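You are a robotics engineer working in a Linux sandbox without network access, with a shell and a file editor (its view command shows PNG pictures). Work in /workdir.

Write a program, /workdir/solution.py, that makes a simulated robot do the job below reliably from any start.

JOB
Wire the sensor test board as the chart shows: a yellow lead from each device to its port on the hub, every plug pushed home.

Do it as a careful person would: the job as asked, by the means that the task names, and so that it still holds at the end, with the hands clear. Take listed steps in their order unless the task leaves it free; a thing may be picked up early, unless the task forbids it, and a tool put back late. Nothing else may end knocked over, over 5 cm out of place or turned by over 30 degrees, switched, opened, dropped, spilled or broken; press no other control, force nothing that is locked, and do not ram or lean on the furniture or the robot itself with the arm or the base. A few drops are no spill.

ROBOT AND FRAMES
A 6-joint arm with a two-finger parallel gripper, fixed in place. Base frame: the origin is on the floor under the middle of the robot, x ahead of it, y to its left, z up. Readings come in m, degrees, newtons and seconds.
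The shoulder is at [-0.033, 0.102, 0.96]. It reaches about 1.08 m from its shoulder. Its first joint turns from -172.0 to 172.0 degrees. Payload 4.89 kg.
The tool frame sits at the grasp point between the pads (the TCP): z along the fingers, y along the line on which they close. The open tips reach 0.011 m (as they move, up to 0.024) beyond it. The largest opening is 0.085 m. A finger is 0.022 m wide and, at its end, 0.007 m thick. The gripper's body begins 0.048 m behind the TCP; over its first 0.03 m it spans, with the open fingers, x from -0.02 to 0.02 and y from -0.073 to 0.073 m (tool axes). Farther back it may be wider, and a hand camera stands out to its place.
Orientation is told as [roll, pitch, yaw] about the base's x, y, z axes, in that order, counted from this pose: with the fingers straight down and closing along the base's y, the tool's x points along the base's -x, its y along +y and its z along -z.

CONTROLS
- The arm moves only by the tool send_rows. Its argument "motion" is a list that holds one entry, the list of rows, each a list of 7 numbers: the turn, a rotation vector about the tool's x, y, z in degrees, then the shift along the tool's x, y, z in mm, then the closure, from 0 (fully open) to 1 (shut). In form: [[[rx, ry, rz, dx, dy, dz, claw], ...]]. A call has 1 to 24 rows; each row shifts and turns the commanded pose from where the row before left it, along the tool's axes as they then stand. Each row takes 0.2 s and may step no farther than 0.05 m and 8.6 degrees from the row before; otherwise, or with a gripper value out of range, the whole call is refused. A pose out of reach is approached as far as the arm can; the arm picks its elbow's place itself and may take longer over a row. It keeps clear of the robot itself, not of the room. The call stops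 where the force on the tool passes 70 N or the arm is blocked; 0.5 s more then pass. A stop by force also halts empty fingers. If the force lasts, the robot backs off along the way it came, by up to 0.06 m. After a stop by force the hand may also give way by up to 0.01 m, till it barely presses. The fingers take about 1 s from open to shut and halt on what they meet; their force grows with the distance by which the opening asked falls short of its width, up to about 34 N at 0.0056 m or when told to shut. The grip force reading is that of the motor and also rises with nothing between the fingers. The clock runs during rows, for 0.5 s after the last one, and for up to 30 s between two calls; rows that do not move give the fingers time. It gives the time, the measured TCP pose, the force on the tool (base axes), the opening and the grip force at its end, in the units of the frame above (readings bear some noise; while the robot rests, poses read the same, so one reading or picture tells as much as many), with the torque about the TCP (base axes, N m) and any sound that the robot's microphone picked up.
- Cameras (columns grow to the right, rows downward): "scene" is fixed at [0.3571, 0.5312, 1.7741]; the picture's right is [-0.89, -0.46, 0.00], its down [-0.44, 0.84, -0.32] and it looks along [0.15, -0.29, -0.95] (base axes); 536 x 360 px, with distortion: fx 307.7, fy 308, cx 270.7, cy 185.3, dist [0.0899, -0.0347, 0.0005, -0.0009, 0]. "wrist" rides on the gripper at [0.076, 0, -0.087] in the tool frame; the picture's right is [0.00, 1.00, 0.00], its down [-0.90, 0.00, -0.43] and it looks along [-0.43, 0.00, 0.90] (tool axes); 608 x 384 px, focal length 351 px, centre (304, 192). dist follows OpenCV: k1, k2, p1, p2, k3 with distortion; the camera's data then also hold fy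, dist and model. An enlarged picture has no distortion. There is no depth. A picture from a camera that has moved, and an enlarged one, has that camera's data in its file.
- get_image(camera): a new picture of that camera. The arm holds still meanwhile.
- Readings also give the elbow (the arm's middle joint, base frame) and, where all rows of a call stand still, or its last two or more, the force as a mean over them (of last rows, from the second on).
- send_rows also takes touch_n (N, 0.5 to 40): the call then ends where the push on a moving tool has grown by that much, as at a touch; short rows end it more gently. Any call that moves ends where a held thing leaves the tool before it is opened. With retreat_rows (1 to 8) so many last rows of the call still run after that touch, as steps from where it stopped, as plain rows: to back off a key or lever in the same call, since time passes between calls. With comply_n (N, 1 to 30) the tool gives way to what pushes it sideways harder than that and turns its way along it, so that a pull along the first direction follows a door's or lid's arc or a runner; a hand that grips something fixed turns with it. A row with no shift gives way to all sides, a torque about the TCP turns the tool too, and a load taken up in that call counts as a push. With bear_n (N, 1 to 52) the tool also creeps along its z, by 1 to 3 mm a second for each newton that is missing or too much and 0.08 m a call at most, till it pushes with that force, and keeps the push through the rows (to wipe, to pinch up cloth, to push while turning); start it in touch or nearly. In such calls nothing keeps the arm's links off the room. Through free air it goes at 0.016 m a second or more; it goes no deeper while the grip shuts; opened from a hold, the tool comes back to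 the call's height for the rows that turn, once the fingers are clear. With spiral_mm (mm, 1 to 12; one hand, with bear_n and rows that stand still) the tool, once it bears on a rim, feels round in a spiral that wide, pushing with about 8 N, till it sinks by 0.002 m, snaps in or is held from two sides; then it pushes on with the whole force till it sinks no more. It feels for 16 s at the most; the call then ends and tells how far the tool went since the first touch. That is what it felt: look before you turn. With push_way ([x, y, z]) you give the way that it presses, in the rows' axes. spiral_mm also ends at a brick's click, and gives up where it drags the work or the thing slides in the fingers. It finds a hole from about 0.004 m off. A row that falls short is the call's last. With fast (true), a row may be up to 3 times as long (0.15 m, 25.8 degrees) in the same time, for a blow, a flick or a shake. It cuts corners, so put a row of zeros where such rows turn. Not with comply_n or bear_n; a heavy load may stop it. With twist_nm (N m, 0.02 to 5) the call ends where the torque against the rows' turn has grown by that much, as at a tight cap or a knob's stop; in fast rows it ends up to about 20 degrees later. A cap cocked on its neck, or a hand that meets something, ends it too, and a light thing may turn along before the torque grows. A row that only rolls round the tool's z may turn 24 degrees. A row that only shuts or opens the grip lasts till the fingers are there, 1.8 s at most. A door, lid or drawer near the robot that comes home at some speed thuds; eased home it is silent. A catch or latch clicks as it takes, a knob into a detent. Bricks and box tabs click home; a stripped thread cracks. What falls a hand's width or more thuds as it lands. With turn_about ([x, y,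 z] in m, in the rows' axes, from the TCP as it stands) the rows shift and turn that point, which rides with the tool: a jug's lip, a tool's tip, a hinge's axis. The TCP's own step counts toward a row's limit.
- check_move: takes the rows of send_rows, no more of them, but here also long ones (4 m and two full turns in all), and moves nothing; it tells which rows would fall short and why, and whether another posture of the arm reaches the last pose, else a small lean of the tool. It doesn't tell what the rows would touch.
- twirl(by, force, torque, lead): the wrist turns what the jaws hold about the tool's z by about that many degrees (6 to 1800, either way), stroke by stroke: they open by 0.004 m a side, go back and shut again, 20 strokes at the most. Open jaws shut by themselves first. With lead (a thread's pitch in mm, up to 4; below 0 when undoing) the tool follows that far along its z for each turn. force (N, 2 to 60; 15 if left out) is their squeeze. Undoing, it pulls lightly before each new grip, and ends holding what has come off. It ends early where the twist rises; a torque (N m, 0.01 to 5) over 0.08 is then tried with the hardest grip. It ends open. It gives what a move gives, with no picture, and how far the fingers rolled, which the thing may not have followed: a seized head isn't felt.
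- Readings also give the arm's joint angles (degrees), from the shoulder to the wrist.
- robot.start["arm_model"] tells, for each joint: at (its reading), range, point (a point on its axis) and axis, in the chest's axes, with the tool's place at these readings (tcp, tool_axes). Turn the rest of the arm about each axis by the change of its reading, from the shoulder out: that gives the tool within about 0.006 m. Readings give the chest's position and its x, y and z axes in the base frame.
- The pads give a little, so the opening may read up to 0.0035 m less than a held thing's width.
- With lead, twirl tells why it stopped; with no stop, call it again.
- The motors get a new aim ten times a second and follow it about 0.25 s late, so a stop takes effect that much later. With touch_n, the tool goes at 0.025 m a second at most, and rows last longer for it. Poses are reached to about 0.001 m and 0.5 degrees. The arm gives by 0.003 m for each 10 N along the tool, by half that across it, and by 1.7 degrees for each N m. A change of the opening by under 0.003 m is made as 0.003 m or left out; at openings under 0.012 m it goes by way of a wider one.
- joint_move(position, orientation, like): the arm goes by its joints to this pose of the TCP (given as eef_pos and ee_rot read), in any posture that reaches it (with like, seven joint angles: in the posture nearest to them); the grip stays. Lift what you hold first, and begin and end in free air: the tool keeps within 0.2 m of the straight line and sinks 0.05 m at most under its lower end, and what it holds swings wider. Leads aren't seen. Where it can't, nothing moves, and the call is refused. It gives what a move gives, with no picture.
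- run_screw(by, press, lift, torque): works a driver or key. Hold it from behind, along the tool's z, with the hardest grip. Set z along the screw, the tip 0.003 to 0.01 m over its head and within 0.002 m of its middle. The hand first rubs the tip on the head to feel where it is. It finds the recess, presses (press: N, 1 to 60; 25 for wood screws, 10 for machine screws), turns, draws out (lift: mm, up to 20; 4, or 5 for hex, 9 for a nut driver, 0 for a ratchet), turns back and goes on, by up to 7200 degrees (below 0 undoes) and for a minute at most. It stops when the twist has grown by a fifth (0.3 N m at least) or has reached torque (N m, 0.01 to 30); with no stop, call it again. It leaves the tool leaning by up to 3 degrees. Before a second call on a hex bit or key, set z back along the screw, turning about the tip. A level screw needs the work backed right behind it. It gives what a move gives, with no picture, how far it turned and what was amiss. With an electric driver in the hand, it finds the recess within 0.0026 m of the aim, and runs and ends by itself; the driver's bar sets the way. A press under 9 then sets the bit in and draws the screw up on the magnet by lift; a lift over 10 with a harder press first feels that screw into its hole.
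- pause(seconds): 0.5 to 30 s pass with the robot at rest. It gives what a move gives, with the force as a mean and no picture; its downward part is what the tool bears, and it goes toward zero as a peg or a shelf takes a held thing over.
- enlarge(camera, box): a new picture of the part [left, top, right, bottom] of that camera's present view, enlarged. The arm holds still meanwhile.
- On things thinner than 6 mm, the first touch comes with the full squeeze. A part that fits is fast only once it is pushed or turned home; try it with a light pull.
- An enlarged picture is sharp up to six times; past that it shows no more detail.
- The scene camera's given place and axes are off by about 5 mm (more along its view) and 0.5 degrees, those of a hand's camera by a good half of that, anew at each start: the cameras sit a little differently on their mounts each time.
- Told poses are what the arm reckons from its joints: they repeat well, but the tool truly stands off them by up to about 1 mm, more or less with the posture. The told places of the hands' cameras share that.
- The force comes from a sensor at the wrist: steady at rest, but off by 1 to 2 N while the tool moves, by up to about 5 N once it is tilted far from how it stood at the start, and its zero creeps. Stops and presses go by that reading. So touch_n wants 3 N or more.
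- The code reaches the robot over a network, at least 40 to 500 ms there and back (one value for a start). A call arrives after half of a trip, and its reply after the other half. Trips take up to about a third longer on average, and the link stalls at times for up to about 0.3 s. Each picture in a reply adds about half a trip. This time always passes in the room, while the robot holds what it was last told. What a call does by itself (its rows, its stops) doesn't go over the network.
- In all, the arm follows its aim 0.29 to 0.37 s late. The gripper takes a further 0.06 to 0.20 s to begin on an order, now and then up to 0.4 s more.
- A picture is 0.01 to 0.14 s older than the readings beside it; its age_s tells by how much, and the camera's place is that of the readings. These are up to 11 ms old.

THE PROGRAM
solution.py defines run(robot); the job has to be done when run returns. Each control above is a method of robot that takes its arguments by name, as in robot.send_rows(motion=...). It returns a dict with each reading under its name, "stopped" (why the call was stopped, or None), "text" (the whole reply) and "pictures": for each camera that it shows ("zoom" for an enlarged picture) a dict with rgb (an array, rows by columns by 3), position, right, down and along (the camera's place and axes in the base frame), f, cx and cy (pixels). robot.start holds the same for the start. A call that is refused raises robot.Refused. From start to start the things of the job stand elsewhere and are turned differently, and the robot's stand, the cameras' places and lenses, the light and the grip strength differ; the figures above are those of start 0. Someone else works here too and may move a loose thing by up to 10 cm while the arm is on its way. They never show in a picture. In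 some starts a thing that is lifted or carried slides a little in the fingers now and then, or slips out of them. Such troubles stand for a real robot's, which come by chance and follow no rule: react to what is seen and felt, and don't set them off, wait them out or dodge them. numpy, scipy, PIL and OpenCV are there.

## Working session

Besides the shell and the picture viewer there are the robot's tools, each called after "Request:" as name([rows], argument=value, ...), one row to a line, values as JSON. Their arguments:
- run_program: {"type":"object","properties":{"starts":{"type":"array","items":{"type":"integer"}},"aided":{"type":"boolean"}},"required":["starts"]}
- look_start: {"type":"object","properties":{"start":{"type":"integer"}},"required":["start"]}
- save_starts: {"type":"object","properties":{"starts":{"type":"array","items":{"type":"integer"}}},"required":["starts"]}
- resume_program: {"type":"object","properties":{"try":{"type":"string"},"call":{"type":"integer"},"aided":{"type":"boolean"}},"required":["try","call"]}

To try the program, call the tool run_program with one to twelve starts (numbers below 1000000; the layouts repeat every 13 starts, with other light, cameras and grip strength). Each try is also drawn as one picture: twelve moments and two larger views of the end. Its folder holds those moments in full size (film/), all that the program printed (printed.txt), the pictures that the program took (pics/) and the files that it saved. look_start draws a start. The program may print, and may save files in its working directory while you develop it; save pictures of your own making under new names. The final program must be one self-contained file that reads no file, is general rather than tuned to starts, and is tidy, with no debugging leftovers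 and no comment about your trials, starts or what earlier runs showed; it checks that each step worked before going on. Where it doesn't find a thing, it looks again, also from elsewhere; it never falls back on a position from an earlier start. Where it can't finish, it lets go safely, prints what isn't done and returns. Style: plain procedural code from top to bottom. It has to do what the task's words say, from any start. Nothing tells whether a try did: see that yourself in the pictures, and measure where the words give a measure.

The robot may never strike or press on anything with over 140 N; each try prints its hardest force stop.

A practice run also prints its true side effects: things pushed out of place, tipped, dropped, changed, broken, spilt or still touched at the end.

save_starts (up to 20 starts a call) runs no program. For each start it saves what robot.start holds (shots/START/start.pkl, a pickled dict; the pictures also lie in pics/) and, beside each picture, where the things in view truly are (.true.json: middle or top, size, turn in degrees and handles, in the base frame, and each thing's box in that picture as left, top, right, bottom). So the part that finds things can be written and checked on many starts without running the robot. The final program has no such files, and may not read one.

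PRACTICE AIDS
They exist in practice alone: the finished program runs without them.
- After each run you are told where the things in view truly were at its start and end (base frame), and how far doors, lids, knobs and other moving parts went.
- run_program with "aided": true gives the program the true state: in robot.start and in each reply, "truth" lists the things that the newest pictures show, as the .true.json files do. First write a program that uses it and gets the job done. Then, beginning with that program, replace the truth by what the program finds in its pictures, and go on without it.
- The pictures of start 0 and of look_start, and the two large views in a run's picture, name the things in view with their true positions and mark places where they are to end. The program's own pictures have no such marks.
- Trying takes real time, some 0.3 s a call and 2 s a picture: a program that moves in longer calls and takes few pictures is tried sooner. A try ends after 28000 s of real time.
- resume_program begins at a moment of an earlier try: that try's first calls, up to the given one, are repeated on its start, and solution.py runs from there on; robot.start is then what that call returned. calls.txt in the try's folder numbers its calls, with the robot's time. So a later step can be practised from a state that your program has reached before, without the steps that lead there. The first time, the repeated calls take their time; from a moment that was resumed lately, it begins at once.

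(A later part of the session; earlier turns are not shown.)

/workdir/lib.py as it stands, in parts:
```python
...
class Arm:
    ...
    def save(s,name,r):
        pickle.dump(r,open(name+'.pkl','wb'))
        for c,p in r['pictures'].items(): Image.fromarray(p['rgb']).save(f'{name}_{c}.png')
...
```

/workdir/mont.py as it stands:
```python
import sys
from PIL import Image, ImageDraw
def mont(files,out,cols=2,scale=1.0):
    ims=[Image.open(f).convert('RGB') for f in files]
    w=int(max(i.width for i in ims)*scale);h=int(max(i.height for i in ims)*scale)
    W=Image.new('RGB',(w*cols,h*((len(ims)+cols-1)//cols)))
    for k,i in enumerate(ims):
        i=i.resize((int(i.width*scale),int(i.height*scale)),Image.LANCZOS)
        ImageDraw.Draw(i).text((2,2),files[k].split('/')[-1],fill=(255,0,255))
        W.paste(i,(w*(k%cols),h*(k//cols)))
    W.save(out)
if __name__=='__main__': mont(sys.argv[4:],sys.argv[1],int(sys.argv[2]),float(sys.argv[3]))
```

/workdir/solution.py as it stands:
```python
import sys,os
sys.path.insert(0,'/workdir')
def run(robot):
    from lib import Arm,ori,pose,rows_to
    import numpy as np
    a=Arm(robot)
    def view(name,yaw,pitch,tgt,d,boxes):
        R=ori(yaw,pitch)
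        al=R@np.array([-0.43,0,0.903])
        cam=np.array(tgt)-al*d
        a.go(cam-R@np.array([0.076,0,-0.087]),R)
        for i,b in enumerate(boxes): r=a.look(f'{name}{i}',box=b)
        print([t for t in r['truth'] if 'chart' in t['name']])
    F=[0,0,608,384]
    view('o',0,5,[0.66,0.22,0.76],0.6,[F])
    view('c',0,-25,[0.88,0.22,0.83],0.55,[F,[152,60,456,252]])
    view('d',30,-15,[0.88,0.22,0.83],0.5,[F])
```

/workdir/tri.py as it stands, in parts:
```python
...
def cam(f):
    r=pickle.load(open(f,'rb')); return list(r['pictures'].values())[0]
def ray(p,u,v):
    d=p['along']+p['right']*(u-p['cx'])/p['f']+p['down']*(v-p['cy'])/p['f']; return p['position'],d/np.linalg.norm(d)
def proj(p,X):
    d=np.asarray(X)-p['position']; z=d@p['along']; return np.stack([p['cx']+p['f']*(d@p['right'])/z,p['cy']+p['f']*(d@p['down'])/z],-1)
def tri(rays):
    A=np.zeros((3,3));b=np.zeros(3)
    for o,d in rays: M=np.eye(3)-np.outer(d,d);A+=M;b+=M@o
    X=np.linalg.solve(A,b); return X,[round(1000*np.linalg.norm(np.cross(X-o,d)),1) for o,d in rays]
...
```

View /workdir/v/m.png

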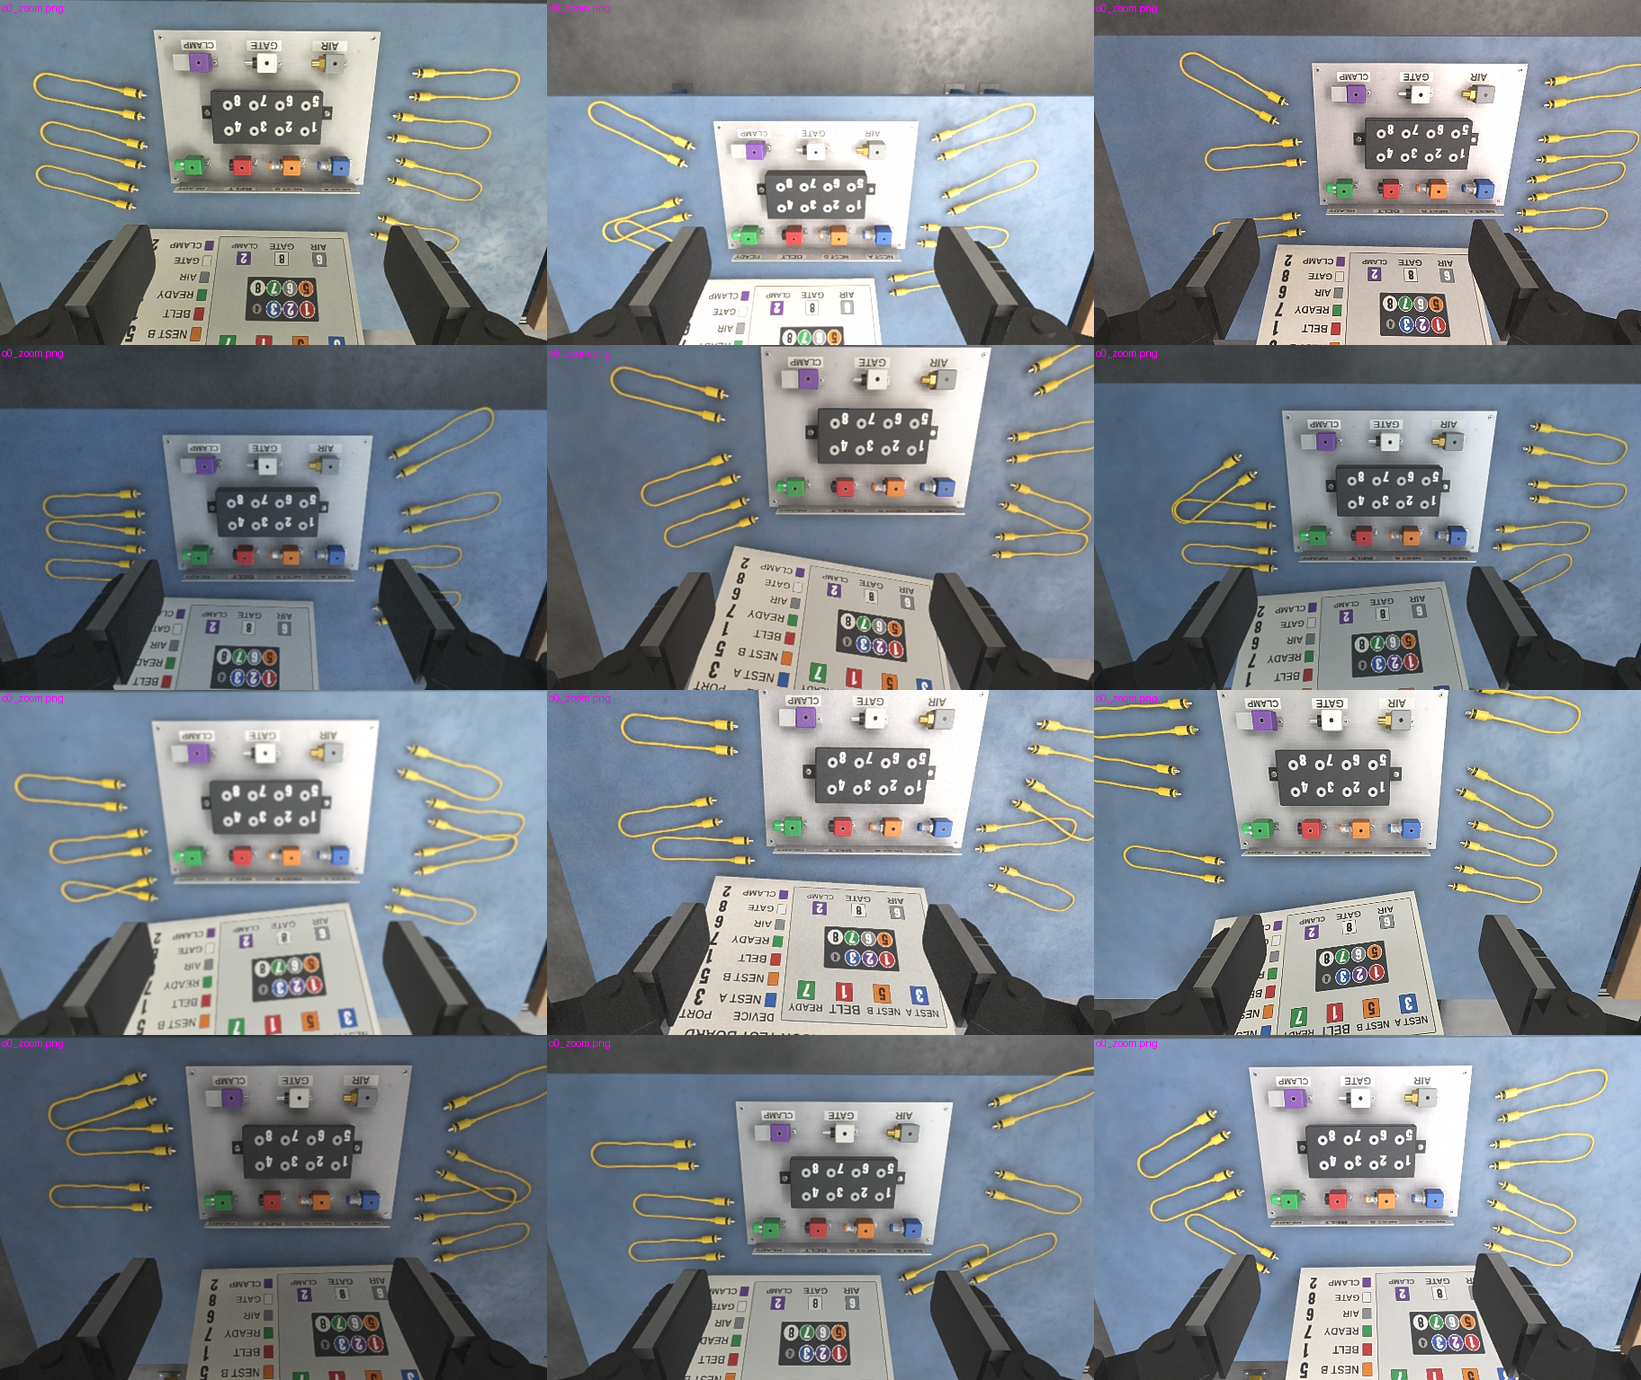

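View /workdir/v/m2.png

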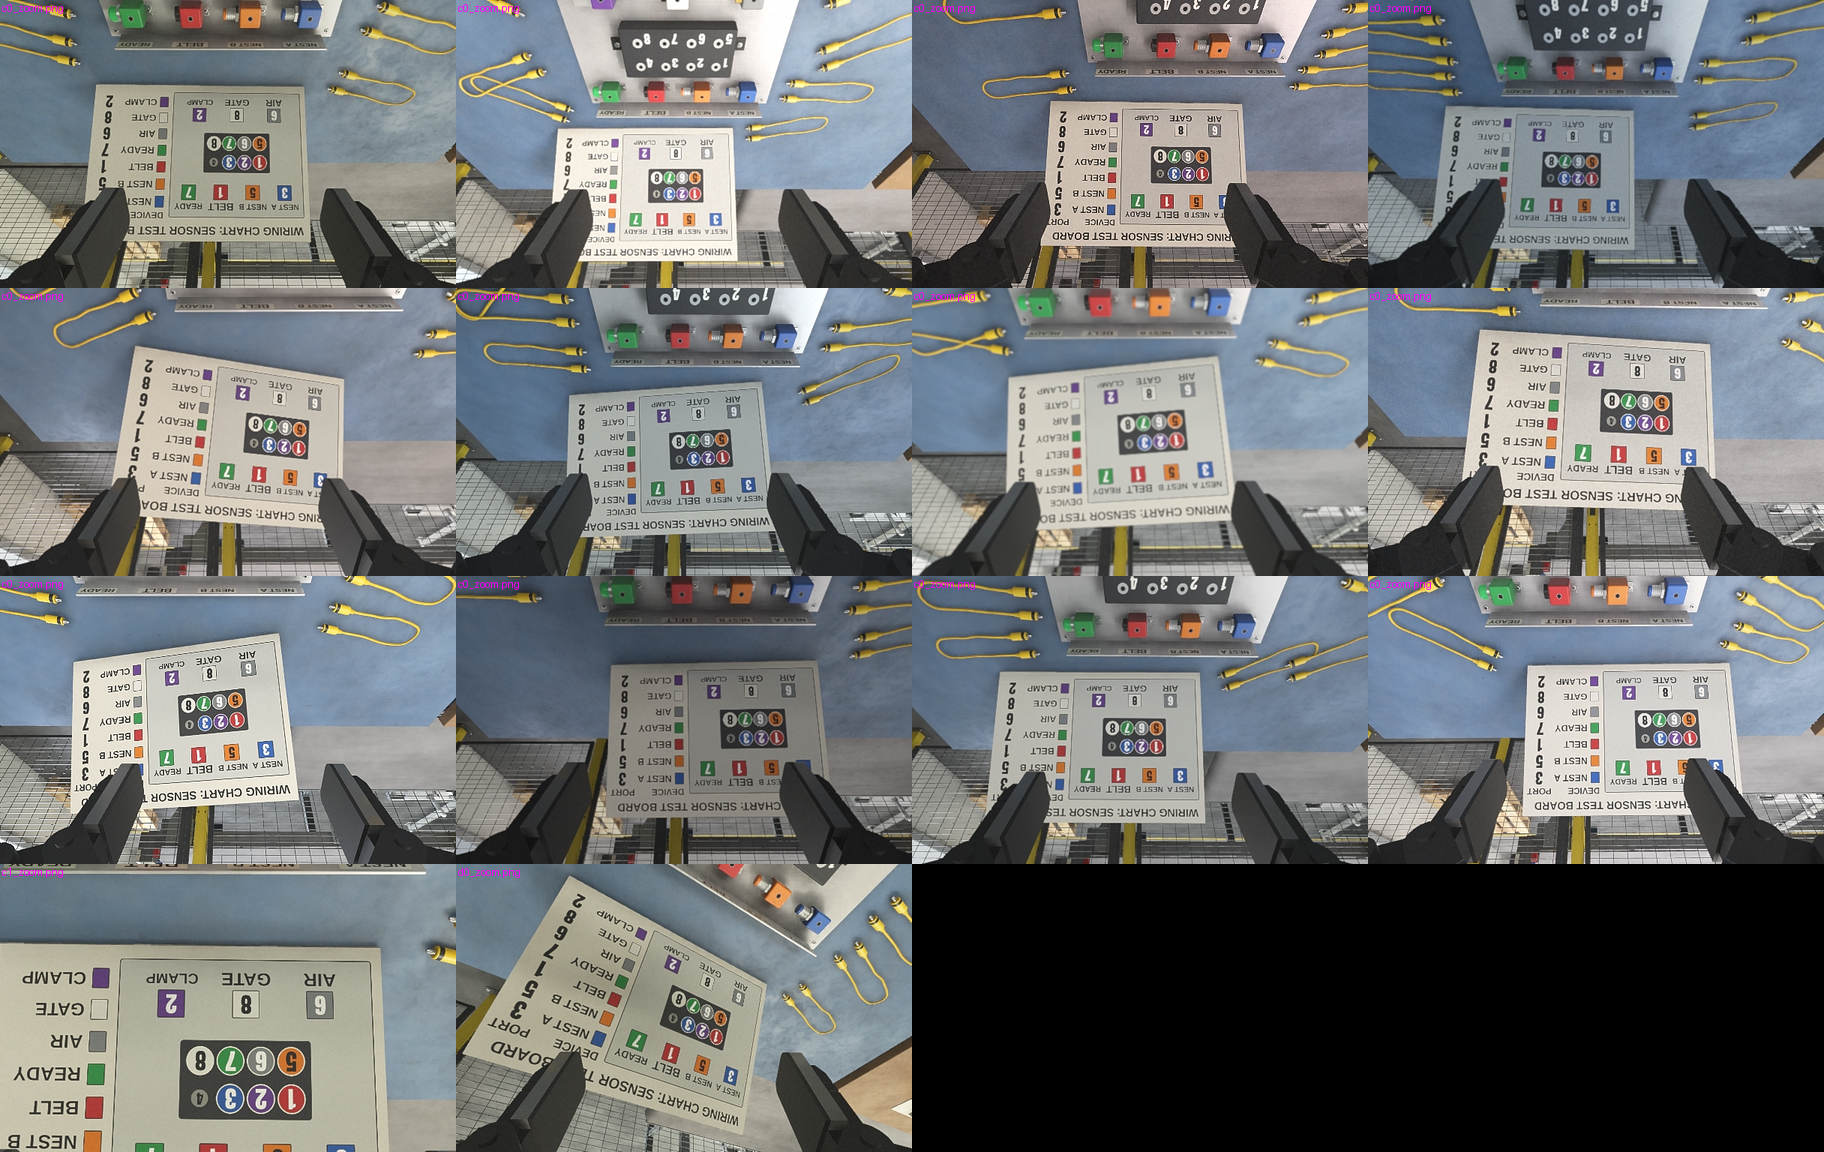

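```bash
cd /workdir; cat > t.py <<'E'
from tri import *
def R(f,x,y,ox,oy): return ray(cam(f),(x-ox)/.75,(y-oy)/.75)
c0=lambda x,y:R('runs/008_start0/c0.pkl',x,y,0,0)
c1=lambda x,y:R('runs/008_start0/c1.pkl',x,y,0,864)
d0=lambda x,y:R('runs/008_start0/d0.pkl',x,y,456,864)
o0=lambda x,y:ray(cam('runs/008_start0/o0.pkl'),x/.9,y/.9)
P={'bot_left':[c0(304,87),c1(380,949),d0(767,983),o0(348,232)],'bot_right':[c0(96,85),d0(571,877)],'top_left':[c0(311,241),d0(744,1133)],
'disc5':[c1(291,1061),d0(719,1015),o0(307,288)],'disc8':[c1(200,1060),d0(679,993),o0(259,288)],'disc1':[c1(292,1099),d0(714,1036),o0(309,308)],'disc4':[c1(199,1098),d0(673,1013),o0(258,308)],
'c5':[c1(310,1042),d0(730,1009),o0(317,279)],'c8':[c1(180,1041),d0(673,979),o0(249,278)],'c1':[c1(312,1120),d0(720,1052),o0(320,321)],'c4':[c1(178,1118),d0(661,1019),o0(247,320)]}
for k,v in P.items():
    X,e=tri(v); print(k,np.round(X,4),np.array(e))
E
python3 t.py
```

```text
bot_left [0.7947 0.3765 0.7463] [0.2 1.1 2.5 1.5]
bot_right [ 0.7876 -0.044   0.749 ] [1.3 1.3]
top_left [0.9421 0.3732 1.0073] [0.4 0.4]
disc5 [0.8574 0.2831 0.842 ] [2.  3.9 2. ]
disc8 [0.85   0.1923 0.8464] [2.3 7.3 5.1]
disc1 [0.8807 0.2848 0.8721] [1.8 0.9 1.8]
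disc4 [0.8693 0.1919 0.878 ] [2.4 5.7 3.4]
c5 [0.846  0.3025 0.8273] [1.5 5.5 4.1]
c8 [0.8371 0.173  0.8336] [1.7 7.4 5.6]
c1 [0.8926 0.304  0.8909] [0.3 1.7 1.9]
c4 [0.8753 0.1731 0.8979] [1.8 6.  4.6]
```

```bash
cd /workdir; cat > t.py <<'E'
from tri import *
import cv2
from PIL import Image
def rect(p,o,eu,ev,nu,nv,res):
    U,V=np.meshgrid((np.arange(nu)-nu/2)*res,(np.arange(nv)-nv/2)*res)
    q=proj(p,o+U[...,None]*eu+V[...,None]*ev).astype('f4')
    return cv2.remap(p['rgb'],q[...,0]-.5,q[...,1]-.5,cv2.INTER_CUBIC)
p=cam('runs/003_start0/f.pkl'); print(p['position'])
im=rect(p,np.array([0.518,0.483,0.747]),np.array([0,1,0.]),np.array([1,0,0.]),800,300,0.0001)
for x in range(0,800,50): im[:10,x]=255
p=cam('runs/008_start0/c1.pkl')
s=np.array([0.5,0,0.866]);l=np.array([0.017,1,0])
im2=rect(p,np.array([0.7947,0.3765,0.743])+s*0.1485-l*0.21,-l,-s,900,620,0.0005)
W=np.zeros((920,900,3),'u1');W[:300,:800]=im;W[300:]=im2
Image.fromarray(W).save('v/m.png')
E
python3 t.py
```

```text
[0.5481 0.4588 0.9712]
```

View /workdir/v/m.png

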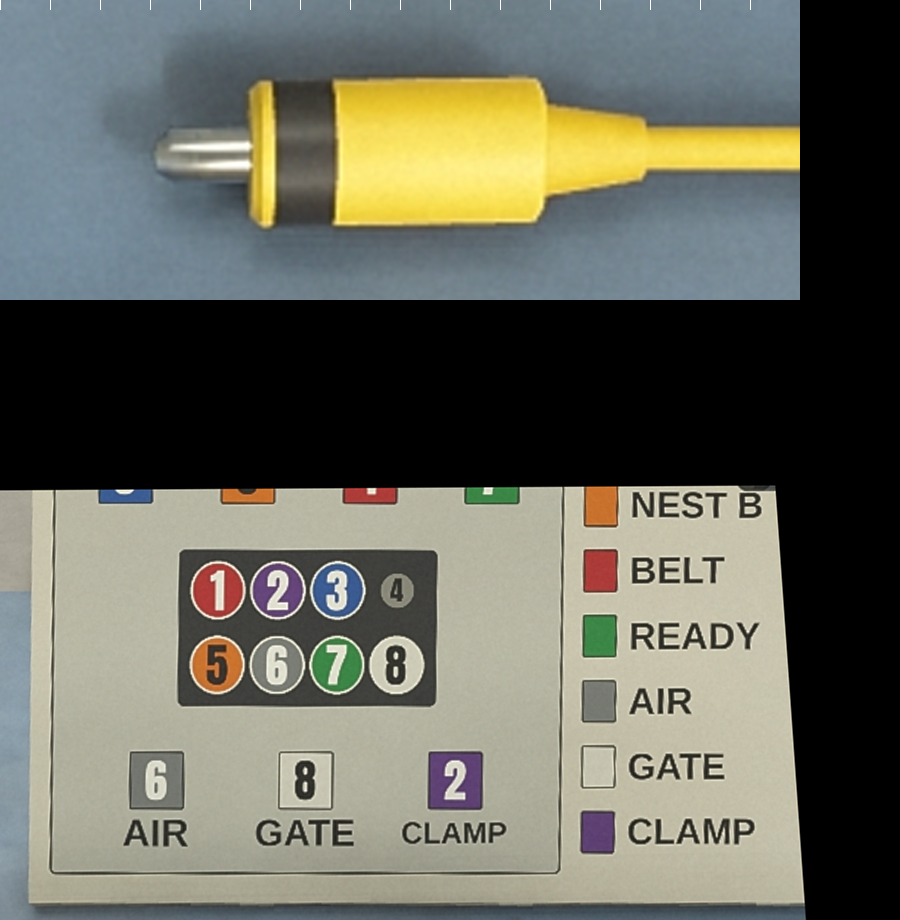

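```bash
mkdir -p /workdir/src; cd /workdir/src; cat > a_base.py <<'E'
"""Wire the sensor test board: one yellow lead from each device to its port on the hub."""
from types import SimpleNamespace

import cv2
import numpy as np
from scipy import ndimage
from scipy.optimize import least_squares, linear_sum_assignment
from scipy.spatial.transform import Rotation

UP = np.array([0.0, 0.0, 1.0])

# The board, in its own frame: x to the back, y to the left, origin amid the hub at socket level.
PORTS = {n + 1: (0.0225 if n < 4 else -0.0225, 0.0675 - 0.045 * (n % 4)) for n in range(8)}
DEVICES = {"NEST A": (0.092, 0.138), "NEST B": (0.092, 0.046), "BELT": (0.092, -0.046),
           "READY": (0.092, -0.138), "AIR": (-0.092, 0.112), "GATE": (-0.092, 0.0),
           "CLAMP": (-0.092, -0.112)}
SOCKETS = {**PORTS, **DEVICES}
SOCKET_HEIGHT = 0.037
PLATE_HEIGHT = 0.004

# The chart: its size, its lean, the hub drawing on it and the colours that stand for the devices.
CHART_SIZE = (0.42, 0.30)
CHART_LEAN = np.radians(30)
DRAWING_AT = (0.139, 0.138)
DRAWING_SIZE = (0.129, 0.078)
COLOURS = {"NEST A": (0.25, 0.48, 0.92), "NEST B": (1.05, 0.58, 0.2), "BELT": (0.98, 0.25, 0.28),
           "READY": (0.27, 0.76, 0.4), "AIR": (0.66, 0.68, 0.72), "GATE": (1.08, 1.08, 1.08),
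           "CLAMP": (0.56, 0.31, 0.76), None: (0.28, 0.28, 0.3)}

# A plug, along its axis from the face that meets the socket.
PIN, BAND, BODY, TAIL = 0.009, (0.0024, 0.0082), 0.029, 0.039
RADIUS = 0.007
CORD = 0.30

# The hand.
LENS = np.array([0.076, 0.0, -0.087])
LENS_TILT = 25.5
FINGER_TIP, FINGER_HALF = 0.0235, 0.011
PICTURE = (608, 384)
FINGER_ROW = 222

S = SimpleNamespace()


class Trouble(Exception):
    """A step did not work."""


# ---------------------------------------------------------------- geometry

def unit(v):
    v = np.asarray(v, float)
    return v / np.maximum(np.linalg.norm(v, axis=-1, keepdims=True), 1e-12)


def spin(angle):
    c, s = np.cos(angle), np.sin(angle)
    return np.array([[c, -s, 0], [s, c, 0], [0, 0, 1]])


def attitude(yaw, pitch, roll=0.0):
    """Tool axes as columns; a positive pitch lifts the camera's side of the hand."""
    return Rotation.from_euler("xyz", [roll, pitch, yaw], degrees=True).as_matrix() * [-1, 1, -1]


def on_board(x, y, z=0.0):
    return S.origin + spin(S.yaw) @ [x, y, z]


def to_board(points):
    return (np.asarray(points) - S.origin) @ spin(S.yaw)


def socket_at(name):
    return on_board(*SOCKETS[name])


E
cat > c_see.py <<'E'
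# ---------------------------------------------------------------- pictures

def mounted(view, mount):
    """Place and axes of the camera of a picture, with the mount's error taken out."""
    return view.told_at + view.told_axes @ mount[:3], view.told_axes @ Rotation.from_rotvec(mount[3:]).as_matrix()


def make_view(picture):
    axes = np.array([picture["right"], picture["down"], picture["along"]], float).T
    view = SimpleNamespace(rgb=np.asarray(picture["rgb"], np.float32), f=float(picture["f"]),
                           centre=np.array([picture["cx"], picture["cy"]], float),
                           told_at=np.array(picture["position"], float),
                           told_axes=Rotation.from_matrix(axes).as_matrix())
    view.at, view.axes = mounted(view, S.mount)
    return view


def look(target=None, span=None):
    """A picture from the hand; with a target, enlarged to show about span metres around it."""
    box = [0, 0, *PICTURE]
    if target is not None:
        at, axes = lens_pose(S.at, S.axes)
        q = (target - at) @ axes
        size = np.array(PICTURE) * np.clip(S.focal * span / q[2] / PICTURE[0], 1 / 6, 1)
        corner = np.clip(S.focal * q[:2] / q[2] + (PICTURE - size) / 2, 0, PICTURE - size)
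        box = [int(round(v)) for v in (*corner, *(corner + size))]
    return make_view(S.robot.enlarge(camera="wrist", box=box)["pictures"]["zoom"])


def lens_pose(at, axes):
    s, c = np.sin(np.radians(LENS_TILT)), np.cos(np.radians(LENS_TILT))
    own = axes @ np.array([[0, 1, 0], [-c, 0, -s], [-s, 0, c]]).T
    return at + axes @ LENS + own @ S.mount[:3], own


def viewpoint(target, yaw, pitch, distance, row=130):
    """The tool pose from which the target shows in the middle column at the given row."""
    axes = attitude(yaw, pitch)
    sight = lens_pose(np.zeros(3), axes)[1] @ unit([0, row - PICTURE[1] / 2, S.focal])
    return target - distance * sight - axes @ LENS, axes


def project(view, points):
    q = (points - view.at) @ view.axes
    return view.centre + view.f * q[..., :2] / np.maximum(q[..., 2:], 1e-3)


def sight_line(view, pixels):
    q = (np.asarray(pixels, float) - view.centre) / view.f
    return unit(np.concatenate([q, np.ones_like(q[..., :1])], -1) @ view.axes.T)


def sample(image, pixels, outside=np.nan):
    """Values of a picture at pixel positions of any shape."""
    flat = np.asarray(pixels, np.float32).reshape(-1, 2) - 0.5
    grid = np.resize(flat, (-(-len(flat) // 1024), 1024, 2))
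    values = cv2.remap(image, grid, None, cv2.INTER_LINEAR, borderMode=cv2.BORDER_CONSTANT,
                       borderValue=(outside,) * 4)
    return values.reshape(-1, *image.shape[2:])[:len(flat)].reshape(*np.shape(pixels)[:-1], *image.shape[2:])


def plane_grid(centre, along, across, half, step):
    """Points of a plane: rows go along, columns go across."""
    a, b = (np.arange(-round(h / step), round(h / step) + 1) * step for h in half)
    return centre + a[:, None, None] * along + b[None, :, None] * across


def flatten(view, image, grid):
    values = sample(image, project(view, grid))
    missing = np.isnan(values)
    return np.where(missing, 0 if missing.all() else np.nanmean(values), values).astype(np.float32)


def best_match(image, pattern):
    """Likeness and place (row, column) of the pattern's middle in the image."""
    if image.std() < 1e-3:
        return 0.0, (0, 0)
    scores = np.nan_to_num(cv2.matchTemplate(image, pattern.astype(np.float32), cv2.TM_CCOEFF_NORMED))
    row, col = np.unravel_index(scores.argmax(), scores.shape)
    return float(scores[row, col]), (row + pattern.shape[0] // 2, col + pattern.shape[1] // 2)


# ---------------------------------------------------------------- the board and the chart

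def ring_pattern(distance, soft):
    return np.clip((0.0083 - distance) / soft + 0.5, 0, 1) * np.clip((distance - 0.0032) / soft + 0.5, 0, 1)


def hub_pattern(step, margin):
    grid = plane_grid(np.zeros(3), np.eye(3)[0], np.eye(3)[1], (0.047 + margin, 0.098 + margin), step)
    pattern = 1.0 * ((np.abs(grid[..., 0]) > 0.047) | (np.abs(grid[..., 1]) > 0.098))
    for port in PORTS.values():
        pattern += ring_pattern(np.linalg.norm(grid[..., :2] - port, axis=-1), step)
    return pattern


def match_hub(view, near, half, step, margin, heights, yaws):
    """The best place, height and turn of the hub in a picture, with its likeness."""
    grey = cv2.GaussianBlur(view.rgb.mean(2), (0, 0), 0.7)
    pattern = hub_pattern(step, margin)
    best = (0.0, near, 0.0)
    for height in heights:
        centre = view.at + (near - view.at) * (height - view.at[2]) / (near[2] - view.at[2])
        for yaw in yaws:
            grid = plane_grid(centre, spin(yaw)[:, 0], spin(yaw)[:, 1], half, step)
            score, place = best_match(flatten(view, grey, grid), pattern)
            if score > best[0]:
                best = (score, grid[place], yaw)
    return best


def find_rings(view):
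    """Pixels of the hub's ports in a picture."""
    grey = view.rgb.mean(2)
    step = 0.0002
    patch = plane_grid(np.zeros(3), np.eye(3)[0], np.eye(3)[1], (0.011, 0.011), step)
    pattern = ring_pattern(np.linalg.norm(patch, axis=-1), 0.0008)
    found = {}
    for port in PORTS:
        grid = plane_grid(socket_at(port), np.eye(3)[0], np.eye(3)[1], (0.021, 0.021), step)
        score, place = best_match(flatten(view, grey, grid), pattern)
        if score > 0.7:
            found[port] = project(view, grid[place])
    return found


def fit_board(sightings):
    """Fit the board's pose and the camera's mount to the ports as seen from several sides."""
    def misses(x):
        out = [x[4:7] / 0.003, x[7:10] / 0.006, x[10:] / 0.0004]
        for k, (view, found) in enumerate(sightings):
            at, axes = mounted(view, x[4:10])
            points = np.array([(*PORTS[p], 0) for p in found]) @ spin(x[3]).T + x[:3]
            q = (points - at - x[10 + 3 * k:13 + 3 * k]) @ axes
            seen = (np.array(list(found.values())) - view.centre) / view.f
            out.append((q[:, :2] - seen * q[:, 2:]).ravel() / 0.00015)
        return np.concatenate(out)

    first = np.concatenate([S.origin, [S.yaw], S.mount, np.zeros(3 * len(sightings))])
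    x = least_squares(misses, first, loss="soft_l1", f_scale=2.0, x_scale=0.001).x
    S.origin, S.yaw, S.mount = x[:3], x[3], x[4:10]
    S.table = S.origin[2] - SOCKET_HEIGHT


def spot_board(near):
    """Look down on a place; if the hub shows there, take its pose from that picture."""
    travel(*viewpoint(near, np.degrees(np.arctan2(near[1], near[0])) / 2, 5, 0.6))
    view = look()
    score, place, yaw = match_hub(view, near, (0.45, 0.6), 0.004, 0.02, near[2] + np.array([-0.06, 0, 0.06]),
                                  np.radians(np.arange(-90, 90, 6)))
    if score < 0.55:
        return None
    close = look(place, 0.36)
    score, S.origin, S.yaw = match_hub(close, place, (0.075, 0.125), 0.0015, 0.0,
                                       place[2] + np.arange(-0.09, 0.1, 0.015),
                                       yaw + np.radians(np.arange(-6, 7, 2)))
    back_row = np.array([DEVICES[name] for name in ("NEST A", "NEST B", "BELT", "READY")])
    vivid = [np.nansum(np.ptp(sample(view.rgb, project(view, np.array(
        [on_board(side * (x + 0.008), side * y) for x, y in back_row]))), axis=1)) for side in (1, -1)]
    if vivid[1] > vivid[0]:
        S.yaw += np.pi
    found = find_rings(close)
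    return (close, found) if len(found) >= 6 else None


def survey_board():
    """Find the board, then measure it and the camera's mount from several sides."""
    scene = S.robot.start["pictures"]["scene"]
    level = S.chest[2] - 0.18
    at, along = np.array(scene["position"]), np.array(scene["along"])
    aimed = at + along * (level - at[2]) / along[2]
    places = [aimed] + [[0.6 * np.cos(a), 0.6 * np.sin(a), level] for a in np.radians([20, -20, 55, -55])]
    for place in places:
        sighting = spot_board(np.array(place))
        if sighting:
            break
    else:
        raise Trouble("the board was not found")
    sightings = [sighting]
    fit_board(sightings)
    for yaw, pitch in ((0, 22), (80, 5), (70, -25), (0, -20), (-70, -25), (-80, 5)):
        travel(*viewpoint(S.origin, np.degrees(S.yaw) + yaw, pitch, 0.33))
        view = look(S.origin, 0.3)
        found = find_rings(view)
        if len(found) >= 5:
            sightings.append((view, found))
            fit_board(sightings)
    if len(sightings) < 4:
        raise Trouble("the hub could not be measured")


def chart_axes(yaw):
    """The chart's upward and rightward directions."""
    return spin(yaw) @ [np.sin(CHART_LEAN), 0, np.cos(CHART_LEAN)], spin(yaw) @ [0, -1, 0]


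def match_drawing(view, near, half, step, yaws):
    """The best place and turn of the chart's hub drawing in a picture, with its likeness."""
    grey = cv2.GaussianBlur(view.rgb.mean(2), (0, 0), 0.7)
    grid = plane_grid(np.zeros(3), np.eye(3)[0], np.eye(3)[1], np.array(DRAWING_SIZE[::-1]) / 2 + 0.015, step)
    pattern = 1.0 * np.any(np.abs(grid[..., :2]) > np.array(DRAWING_SIZE[::-1]) / 2, axis=-1)
    for port in PORTS:
        pattern += 0.55 * (np.linalg.norm(grid[..., :2] - disc_at(port), axis=-1) < 0.0138)
    best = (0.0, near, 0.0)
    for depth in np.arange(-4, 5) * step * 8:
        for yaw in yaws:
            grid = plane_grid(near + depth * unit(near - view.at), *chart_axes(yaw), half, step)
            score, place = best_match(flatten(view, grey, grid), pattern)
            if score > best[0]:
                best = (score, grid[place], yaw)
    return best


def disc_at(port):
    return np.array(PORTS[port]) * [0.0187 / 0.0225, -0.03 / 0.045]


def read_chart():
    """Find the chart and read each device's port from the colours in its hub drawing."""
    height = S.table + 0.003 + DRAWING_AT[1] * np.cos(CHART_LEAN)
    for side, pitch in ((0.03, -25), (0.2, -30), (-0.15, -30), (0.03, -15)):
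        near = on_board(0.31, side, height - S.origin[2])
        travel(*viewpoint(near, np.degrees(S.yaw), pitch, 0.5, 150))
        score, place, yaw = match_drawing(look(), near, (0.2, 0.32), 0.003, S.yaw + np.radians(np.arange(-30, 31, 6)))
        if score < 0.6:
            continue
        view = look(place, 0.25)
        score, place, yaw = match_drawing(view, place, (0.07, 0.095), 0.001, yaw + np.radians(np.arange(-8, 9, 2)))
        up, right = chart_axes(yaw)

        def colour(spots):
            return np.nanmedian(sample(view.rgb, project(view, place + np.array(spots) @ [up, right])), axis=0)

        paper = colour([(a, b) for a in (-0.048, 0.048) for b in np.linspace(-0.06, 0.06, 9)])
        beside_digit = [(a, b) for a in (-0.003, 0, 0.003) for b in (-0.0102, -0.009, 0.009, 0.0102)]
        seen = np.array([colour(disc_at(port) + beside_digit) / paper for port in PORTS])
        cost = np.linalg.norm(seen[:, None] - np.array(list(COLOURS.values())), axis=2)
        ports, names = linear_sum_assignment(np.nan_to_num(cost, nan=9.0))
        log("chart", round(score, 2), np.round(place, 3), round(np.degrees(yaw)), np.round(seen, 2).tolist(), np.round(cost[ports, names], 2))
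        if score > 0.7 and cost[ports, names].max() < 0.4:
            place = view.at + (place - view.at) * (height - view.at[2]) / (place[2] - view.at[2])
            S.chart = (place - DRAWING_AT[0] * right - DRAWING_AT[1] * up, yaw)
            return {list(COLOURS)[n]: list(PORTS)[p] for p, n in zip(ports, names) if list(COLOURS)[n]}
    raise Trouble("the chart could not be read")


E
cat > b_move.py <<'E'
# ---------------------------------------------------------------- moving

def note(reply):
    """Take over the readings of a reply, and keep what was heard."""
    S.reply = reply
    S.at = np.array(reply["eef_pos"], float)
    roll, pitch, yaw = reply["ee_rot"]
    S.axes = attitude(yaw, pitch, roll)
    S.heard += " " + str(reply.get("heard") or "")
    if reply["stopped"]:
        S.aim = (S.at, S.axes)
    return reply


def glide(poses, step=0.035, turn=8.0, **options):
    """Go through the poses on straight lines; tells whether the end was reached."""
    rows = []
    at, axes = S.aim
    for goal, goal_axes in poses:
        twist = Rotation.from_matrix(axes.T @ goal_axes).as_rotvec()
        n = int(np.ceil(max(np.linalg.norm(goal - at) / step, np.degrees(np.linalg.norm(twist)) / turn, 1e-6)))
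        for k in range(n):
            now = axes @ Rotation.from_rotvec(twist * k / n).as_matrix()
            rows.append([float(v) for v in (*np.degrees(twist / n), *((goal - at) @ now * 1000 / n), S.claw)])
        at, axes = goal, goal_axes
    calls = -(-len(rows) // 24)
    for part in np.array_split(np.array(rows), calls):
        if note(S.robot.send_rows(motion=[part.tolist()], **options))["stopped"]:
            log("stopped", S.reply["stopped"][:70], S.reply["contact_force"])
            return False
    S.aim = (at, axes)
    return True


def set_grip(width):
    S.claw = float(np.clip(1 - width / 0.085, 0, 1))
    note(S.robot.send_rows(motion=[[[0, 0, 0, 0, 0, 0, S.claw]]]))


def travel(at, axes):
    glide([(at, axes)])
E
cat > ../build.py <<'E'
import sys,glob,re
main=sys.argv[1]
parts=sorted(glob.glob('/workdir/src/[a-y]_*.py'))
s=''.join(open(p).read() for p in parts)+open('/workdir/src/'+main).read()
s+=open('/workdir/src/zz_debug.py').read()
open('/workdir/solution.py','w').write(s)
E
cat > zz_debug.py <<'E'


def log(*a):
    print(f"[{S.reply['time_s'] if hasattr(S, 'reply') else 0:.0f}]", *a, flush=True)
E
cat > z_test1.py <<'E'

def begin(robot):
    S.robot, S.heard, S.claw, S.mount = robot, "", 0.0, np.zeros(6)
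    note(robot.start)
    S.aim = (S.at, S.axes)
    S.chest = np.array(robot.start["chest position"])
    S.focal = 350.8

def run(robot):
    import pickle
    begin(robot)
    survey_board()
    log(np.round(S.origin, 4), np.degrees(S.yaw), np.round(S.mount[:3]*1000, 1), np.round(np.degrees(S.mount[3:]), 2))
    log(read_chart(), S.chart)
    pickle.dump({k:v for k,v in vars(S).items() if k!='robot'},open('S.pkl','wb'))
    for i,(yaw,pitch) in enumerate([(0,0),(90,0),(0,90),(90,90)]):
        travel(np.array([0.5,0.3,1.1]),attitude(yaw,0))
        travel(np.array([0.5,0.3,1.05]),attitude(yaw,pitch*0.8))
        set_grip(0.02)
        p=robot.start['pictures']['scene']; d=S.at-0.07*S.axes[:,2]-p['position']; z=d@p['along']
        u=p['cx']+p['f']*(d@p['right'])/z; v=p['cy']+p['f']*(d@p['down'])/z; w=p['f']*0.2/z
        r=robot.enlarge(camera='scene',box=[int(u-w),int(v-w*.67),int(u+w),int(v+w*.67)])
        pickle.dump((r,S.reply),open(f'h{i}.pkl','wb'))
E
cd ..; python3 build.py z_test1.py
```

```text
(no output)
```

Request:
run_program(starts=[0,8])

```text
start 0: the program crashed; ended at 28 s after 16 calls; force stops 0; side effects: none; picture: runs/009_start0/film.png
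truly, at the start (base frame, m): yellow lead middle [0.498, 0.583, 0.743]; yellow plug middle [0.48, 0.483, 0.747], turned 8.0 degrees; yellow plug middle [0.52, 0.483, 0.747], turned 172.0 degrees; yellow lead middle [0.587, 0.556, 0.743]; yellow plug middle [0.556, 0.459, 0.747], turned 0.0 degrees; yellow plug middle [0.596, 0.454, 0.747], turned 165.0 degrees; yellow lead middle [0.689, 0.566, 0.743]; yellow plug middle [0.644, 0.475, 0.747], turned -9.0 degrees; yellow plug middle [0.682, 0.465, 0.747], turned 156.0 degrees; yellow lead middle [0.813, 0.547, 0.743]; yellow plug middle [0.767, 0.456, 0.747], turned -9.0 degrees; yellow plug middle [0.805, 0.446, 0.747], turned 155.0 degrees; yellow lead middle [0.517, -0.128, 0.743]; yellow plug middle [0.517, -0.026, 0.747], turned -3.0 degrees; yellow plug middle [0.556, -0.033, 0.747], turned 155.0 degrees; yellow lead middle [0.604, -0.138, 0.743]
truly, at the end (base frame, m): yellow lead middle [0.498, 0.583, 0.743]; yellow plug middle [0.48, 0.483, 0.747], turned 8.0 degrees; yellow plug middle [0.52, 0.483, 0.747], turned 172.0 degrees; yellow lead middle [0.587, 0.556, 0.743]; yellow plug middle [0.556, 0.459, 0.747], turned 0.0 degrees; yellow plug middle [0.596, 0.454, 0.747], turned 165.0 degrees; yellow lead middle [0.689, 0.566, 0.743]; yellow plug middle [0.644, 0.475, 0.747], turned -9.0 degrees; yellow plug middle [0.682, 0.465, 0.747], turned 156.0 degrees; yellow lead middle [0.813, 0.547, 0.743]; yellow plug middle [0.767, 0.456, 0.747], turned -9.0 degrees; yellow plug middle [0.805, 0.446, 0.747], turned 155.0 degrees; yellow lead middle [0.517, -0.128, 0.743]; yellow plug middle [0.517, -0.026, 0.747], turned -3.0 degrees; yellow plug middle [0.556, -0.033, 0.747], turned 155.0 degrees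; yellow lead middle [0.604, -0.138, 0.743]
Traceback (most recent call last):
  File "solution.py", line 376, in run
    survey_board()
    ~~~~~~~~~~~~^^
  File "solution.py", line 296, in survey_board
    raise Trouble("the board was not found")
<run_path>.Trouble: the board was not found

start 8: the program crashed; ended at 34 s after 22 calls; force stops 0; side effects: none; picture: runs/009_start8/film.png
truly, at the start (base frame, m): yellow lead middle [0.403, 0.503, 0.743]; yellow plug middle [0.366, 0.408, 0.747], turned -3.0 degrees; yellow plug middle [0.405, 0.401, 0.747], turned 161.0 degrees; yellow lead middle [0.559, 0.496, 0.743]; yellow plug middle [0.499, 0.413, 0.747], turned -18.0 degrees; yellow plug middle [0.536, 0.397, 0.747], turned 147.0 degrees; yellow lead middle [0.642, 0.517, 0.743]; yellow plug middle [0.594, 0.427, 0.747], turned -10.0 degrees; yellow plug middle [0.632, 0.415, 0.747], turned 154.0 degrees; yellow lead middle [0.725, 0.503, 0.743]; yellow plug middle [0.682, 0.411, 0.747], turned -7.0 degrees; yellow plug middle [0.721, 0.401, 0.747], turned 157.0 degrees; yellow lead middle [0.414, -0.193, 0.743]; yellow plug middle [0.388, -0.094, 0.747], turned 12.0 degrees; yellow plug middle [0.428, -0.091, 0.747], turned 170.0 degrees; yellow lead middle [0.496, -0.239, 0.743]
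truly, at the end (base frame, m): yellow lead middle [0.403, 0.503, 0.743]; yellow plug middle [0.366, 0.408, 0.747], turned -3.0 degrees; yellow plug middle [0.405, 0.401, 0.747], turned 161.0 degrees; yellow lead middle [0.559, 0.496, 0.743]; yellow plug middle [0.499, 0.413, 0.747], turned -18.0 degrees; yellow plug middle [0.536, 0.397, 0.747], turned 147.0 degrees; yellow lead middle [0.642, 0.517, 0.743]; yellow plug middle [0.594, 0.427, 0.747], turned -10.0 degrees; yellow plug middle [0.632, 0.415, 0.747], turned 154.0 degrees; yellow lead middle [0.725, 0.503, 0.743]; yellow plug middle [0.682, 0.411, 0.747], turned -7.0 degrees; yellow plug middle [0.721, 0.401, 0.747], turned 157.0 degrees; yellow lead middle [0.414, -0.193, 0.743]; yellow plug middle [0.388, -0.094, 0.747], turned 12.0 degrees; yellow plug middle [0.428, -0.091, 0.747], turned 170.0 degrees; yellow lead middle [0.496, -0.239, 0.743]
[23] [0.505  0.1604 0.778 ] -0.06714379761683635 [ -1.6  -0.  -10.1] [-0.2  -0.42  0.1 ]
[27] chart 0.81 [0.817 0.187 0.865] 10 [[0.9700000286102295, 0.3400000035762787, 0.36000001430511475], [0.5799999833106995, 0.4000000059604645, 0.7799999713897705], [0.33000001311302185, 0.5199999809265137, 0.9200000166893005], [0.36000001430511475, 0.3700000047683716, 0.3799999952316284], [1.059999942779541, 0.6200000047683716, 0.27000001072883606], [0.6499999761581421, 0.6700000166893005, 0.6899999976158142], [0.3100000023841858, 0.7099999785423279, 0.4099999964237213], [1.090000033378601, 1.0800000429153442, 1.0800000429153442]] [0.12 0.09 0.09 0.15 0.08 0.03 0.06 0.01]
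[27] {'BELT': 1, 'CLAMP': 2, 'NEST A': 3, 'NEST B': 5, 'AIR': 6, 'READY': 7, 'GATE': 8} (array([0.72641096, 0.3122866 , 0.74401756]), np.float64(0.17336104485872647))
Traceback (most recent call last):
  File "solution.py", line 386, in run
    r=robot.enlarge(camera='scene',box=[int(u-w),int(v-w*.67),int(u+w),int(v+w*.67)])
Refused: -14 is not a number from 0 to 360
```

```bash
cd /workdir; cat > off.py <<'E'
import json,pickle,numpy as np,importlib.util,cv2
from PIL import Image
def load(path='/workdir/solution.py'):
    sp=importlib.util.spec_from_file_location('sol',path); m=importlib.util.module_from_spec(sp); sp.loader.exec_module(m); m.S.mount=np.zeros(6); m.S.focal=350.8; return m
def pic(f):
    d=json.load(open(f[:-4]+'.json')); d['rgb']=np.array(Image.open(f).convert('RGB')); return d
E
cat > t.py <<'E'
from off import *
import glob,time
m=load()
for i in range(12):
    p=pickle.load(open(f'runs/008_start{i}/o0.pkl','rb'))['pictures']['zoom']
    v=m.make_view(p); t=time.time()
    near=np.array([0.6,0.22,0.78])
    print(i,m.match_hub(v, near, (0.45, 0.6), 0.004, 0.02, near[2] + np.array([-0.06, 0, 0.06]),np.radians(np.arange(-90, 90, 6))),time.time()-t)
E
python3 t.py; python3 mont.py v/m.png 4 0.6 runs/009_start0/pics/*zoom.png runs/009_start8/pics/*zoom.png
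```

```text
0 (0.6113681793212891, array([0.552, 0.208, 0.78 ]), np.float64(0.0)) 0.5891375541687012
1 (0.6252869367599487, array([0.468, 0.572, 0.78 ]), np.float64(0.0)) 0.4539933204650879
2 (0.6527367234230042, array([0.604, 0.308, 0.78 ]), np.float64(0.0)) 0.4679563045501709
3 (0.7801414132118225, array([ 0.42 , -0.112,  0.78 ]), np.float64(0.0)) 0.4552891254425049
4 (0.7238025069236755, array([0.508, 0.308, 0.78 ]), np.float64(0.0)) 0.40091443061828613
5 (0.6146897077560425, array([0.37675706, 0.59194466, 0.72      ]), np.float64(0.0)) 0.3948829174041748
6 (0.6796117424964905, array([0.556, 0.204, 0.78 ]), np.float64(0.0)) 0.4409925937652588
7 (0.7497426271438599, array([0.5  , 0.304, 0.78 ]), np.float64(0.0)) 0.4537489414215088
8 (0.7524634003639221, array([0.504, 0.164, 0.78 ]), np.float64(0.0)) 0.4532468318939209
9 (0.6152783036231995, array([ 0.96320487, -0.17197787,  0.84      ]), np.float64(0.0)) 0.46404218673706055
10 (0.6187812685966492, array([0.608, 0.256, 0.78 ]), np.float64(0.0)) 0.46384334564208984
11 (0.7022665143013, array([0.548, 0.208, 0.78 ]), np.float64(0.0)) 0.4604504108428955
```

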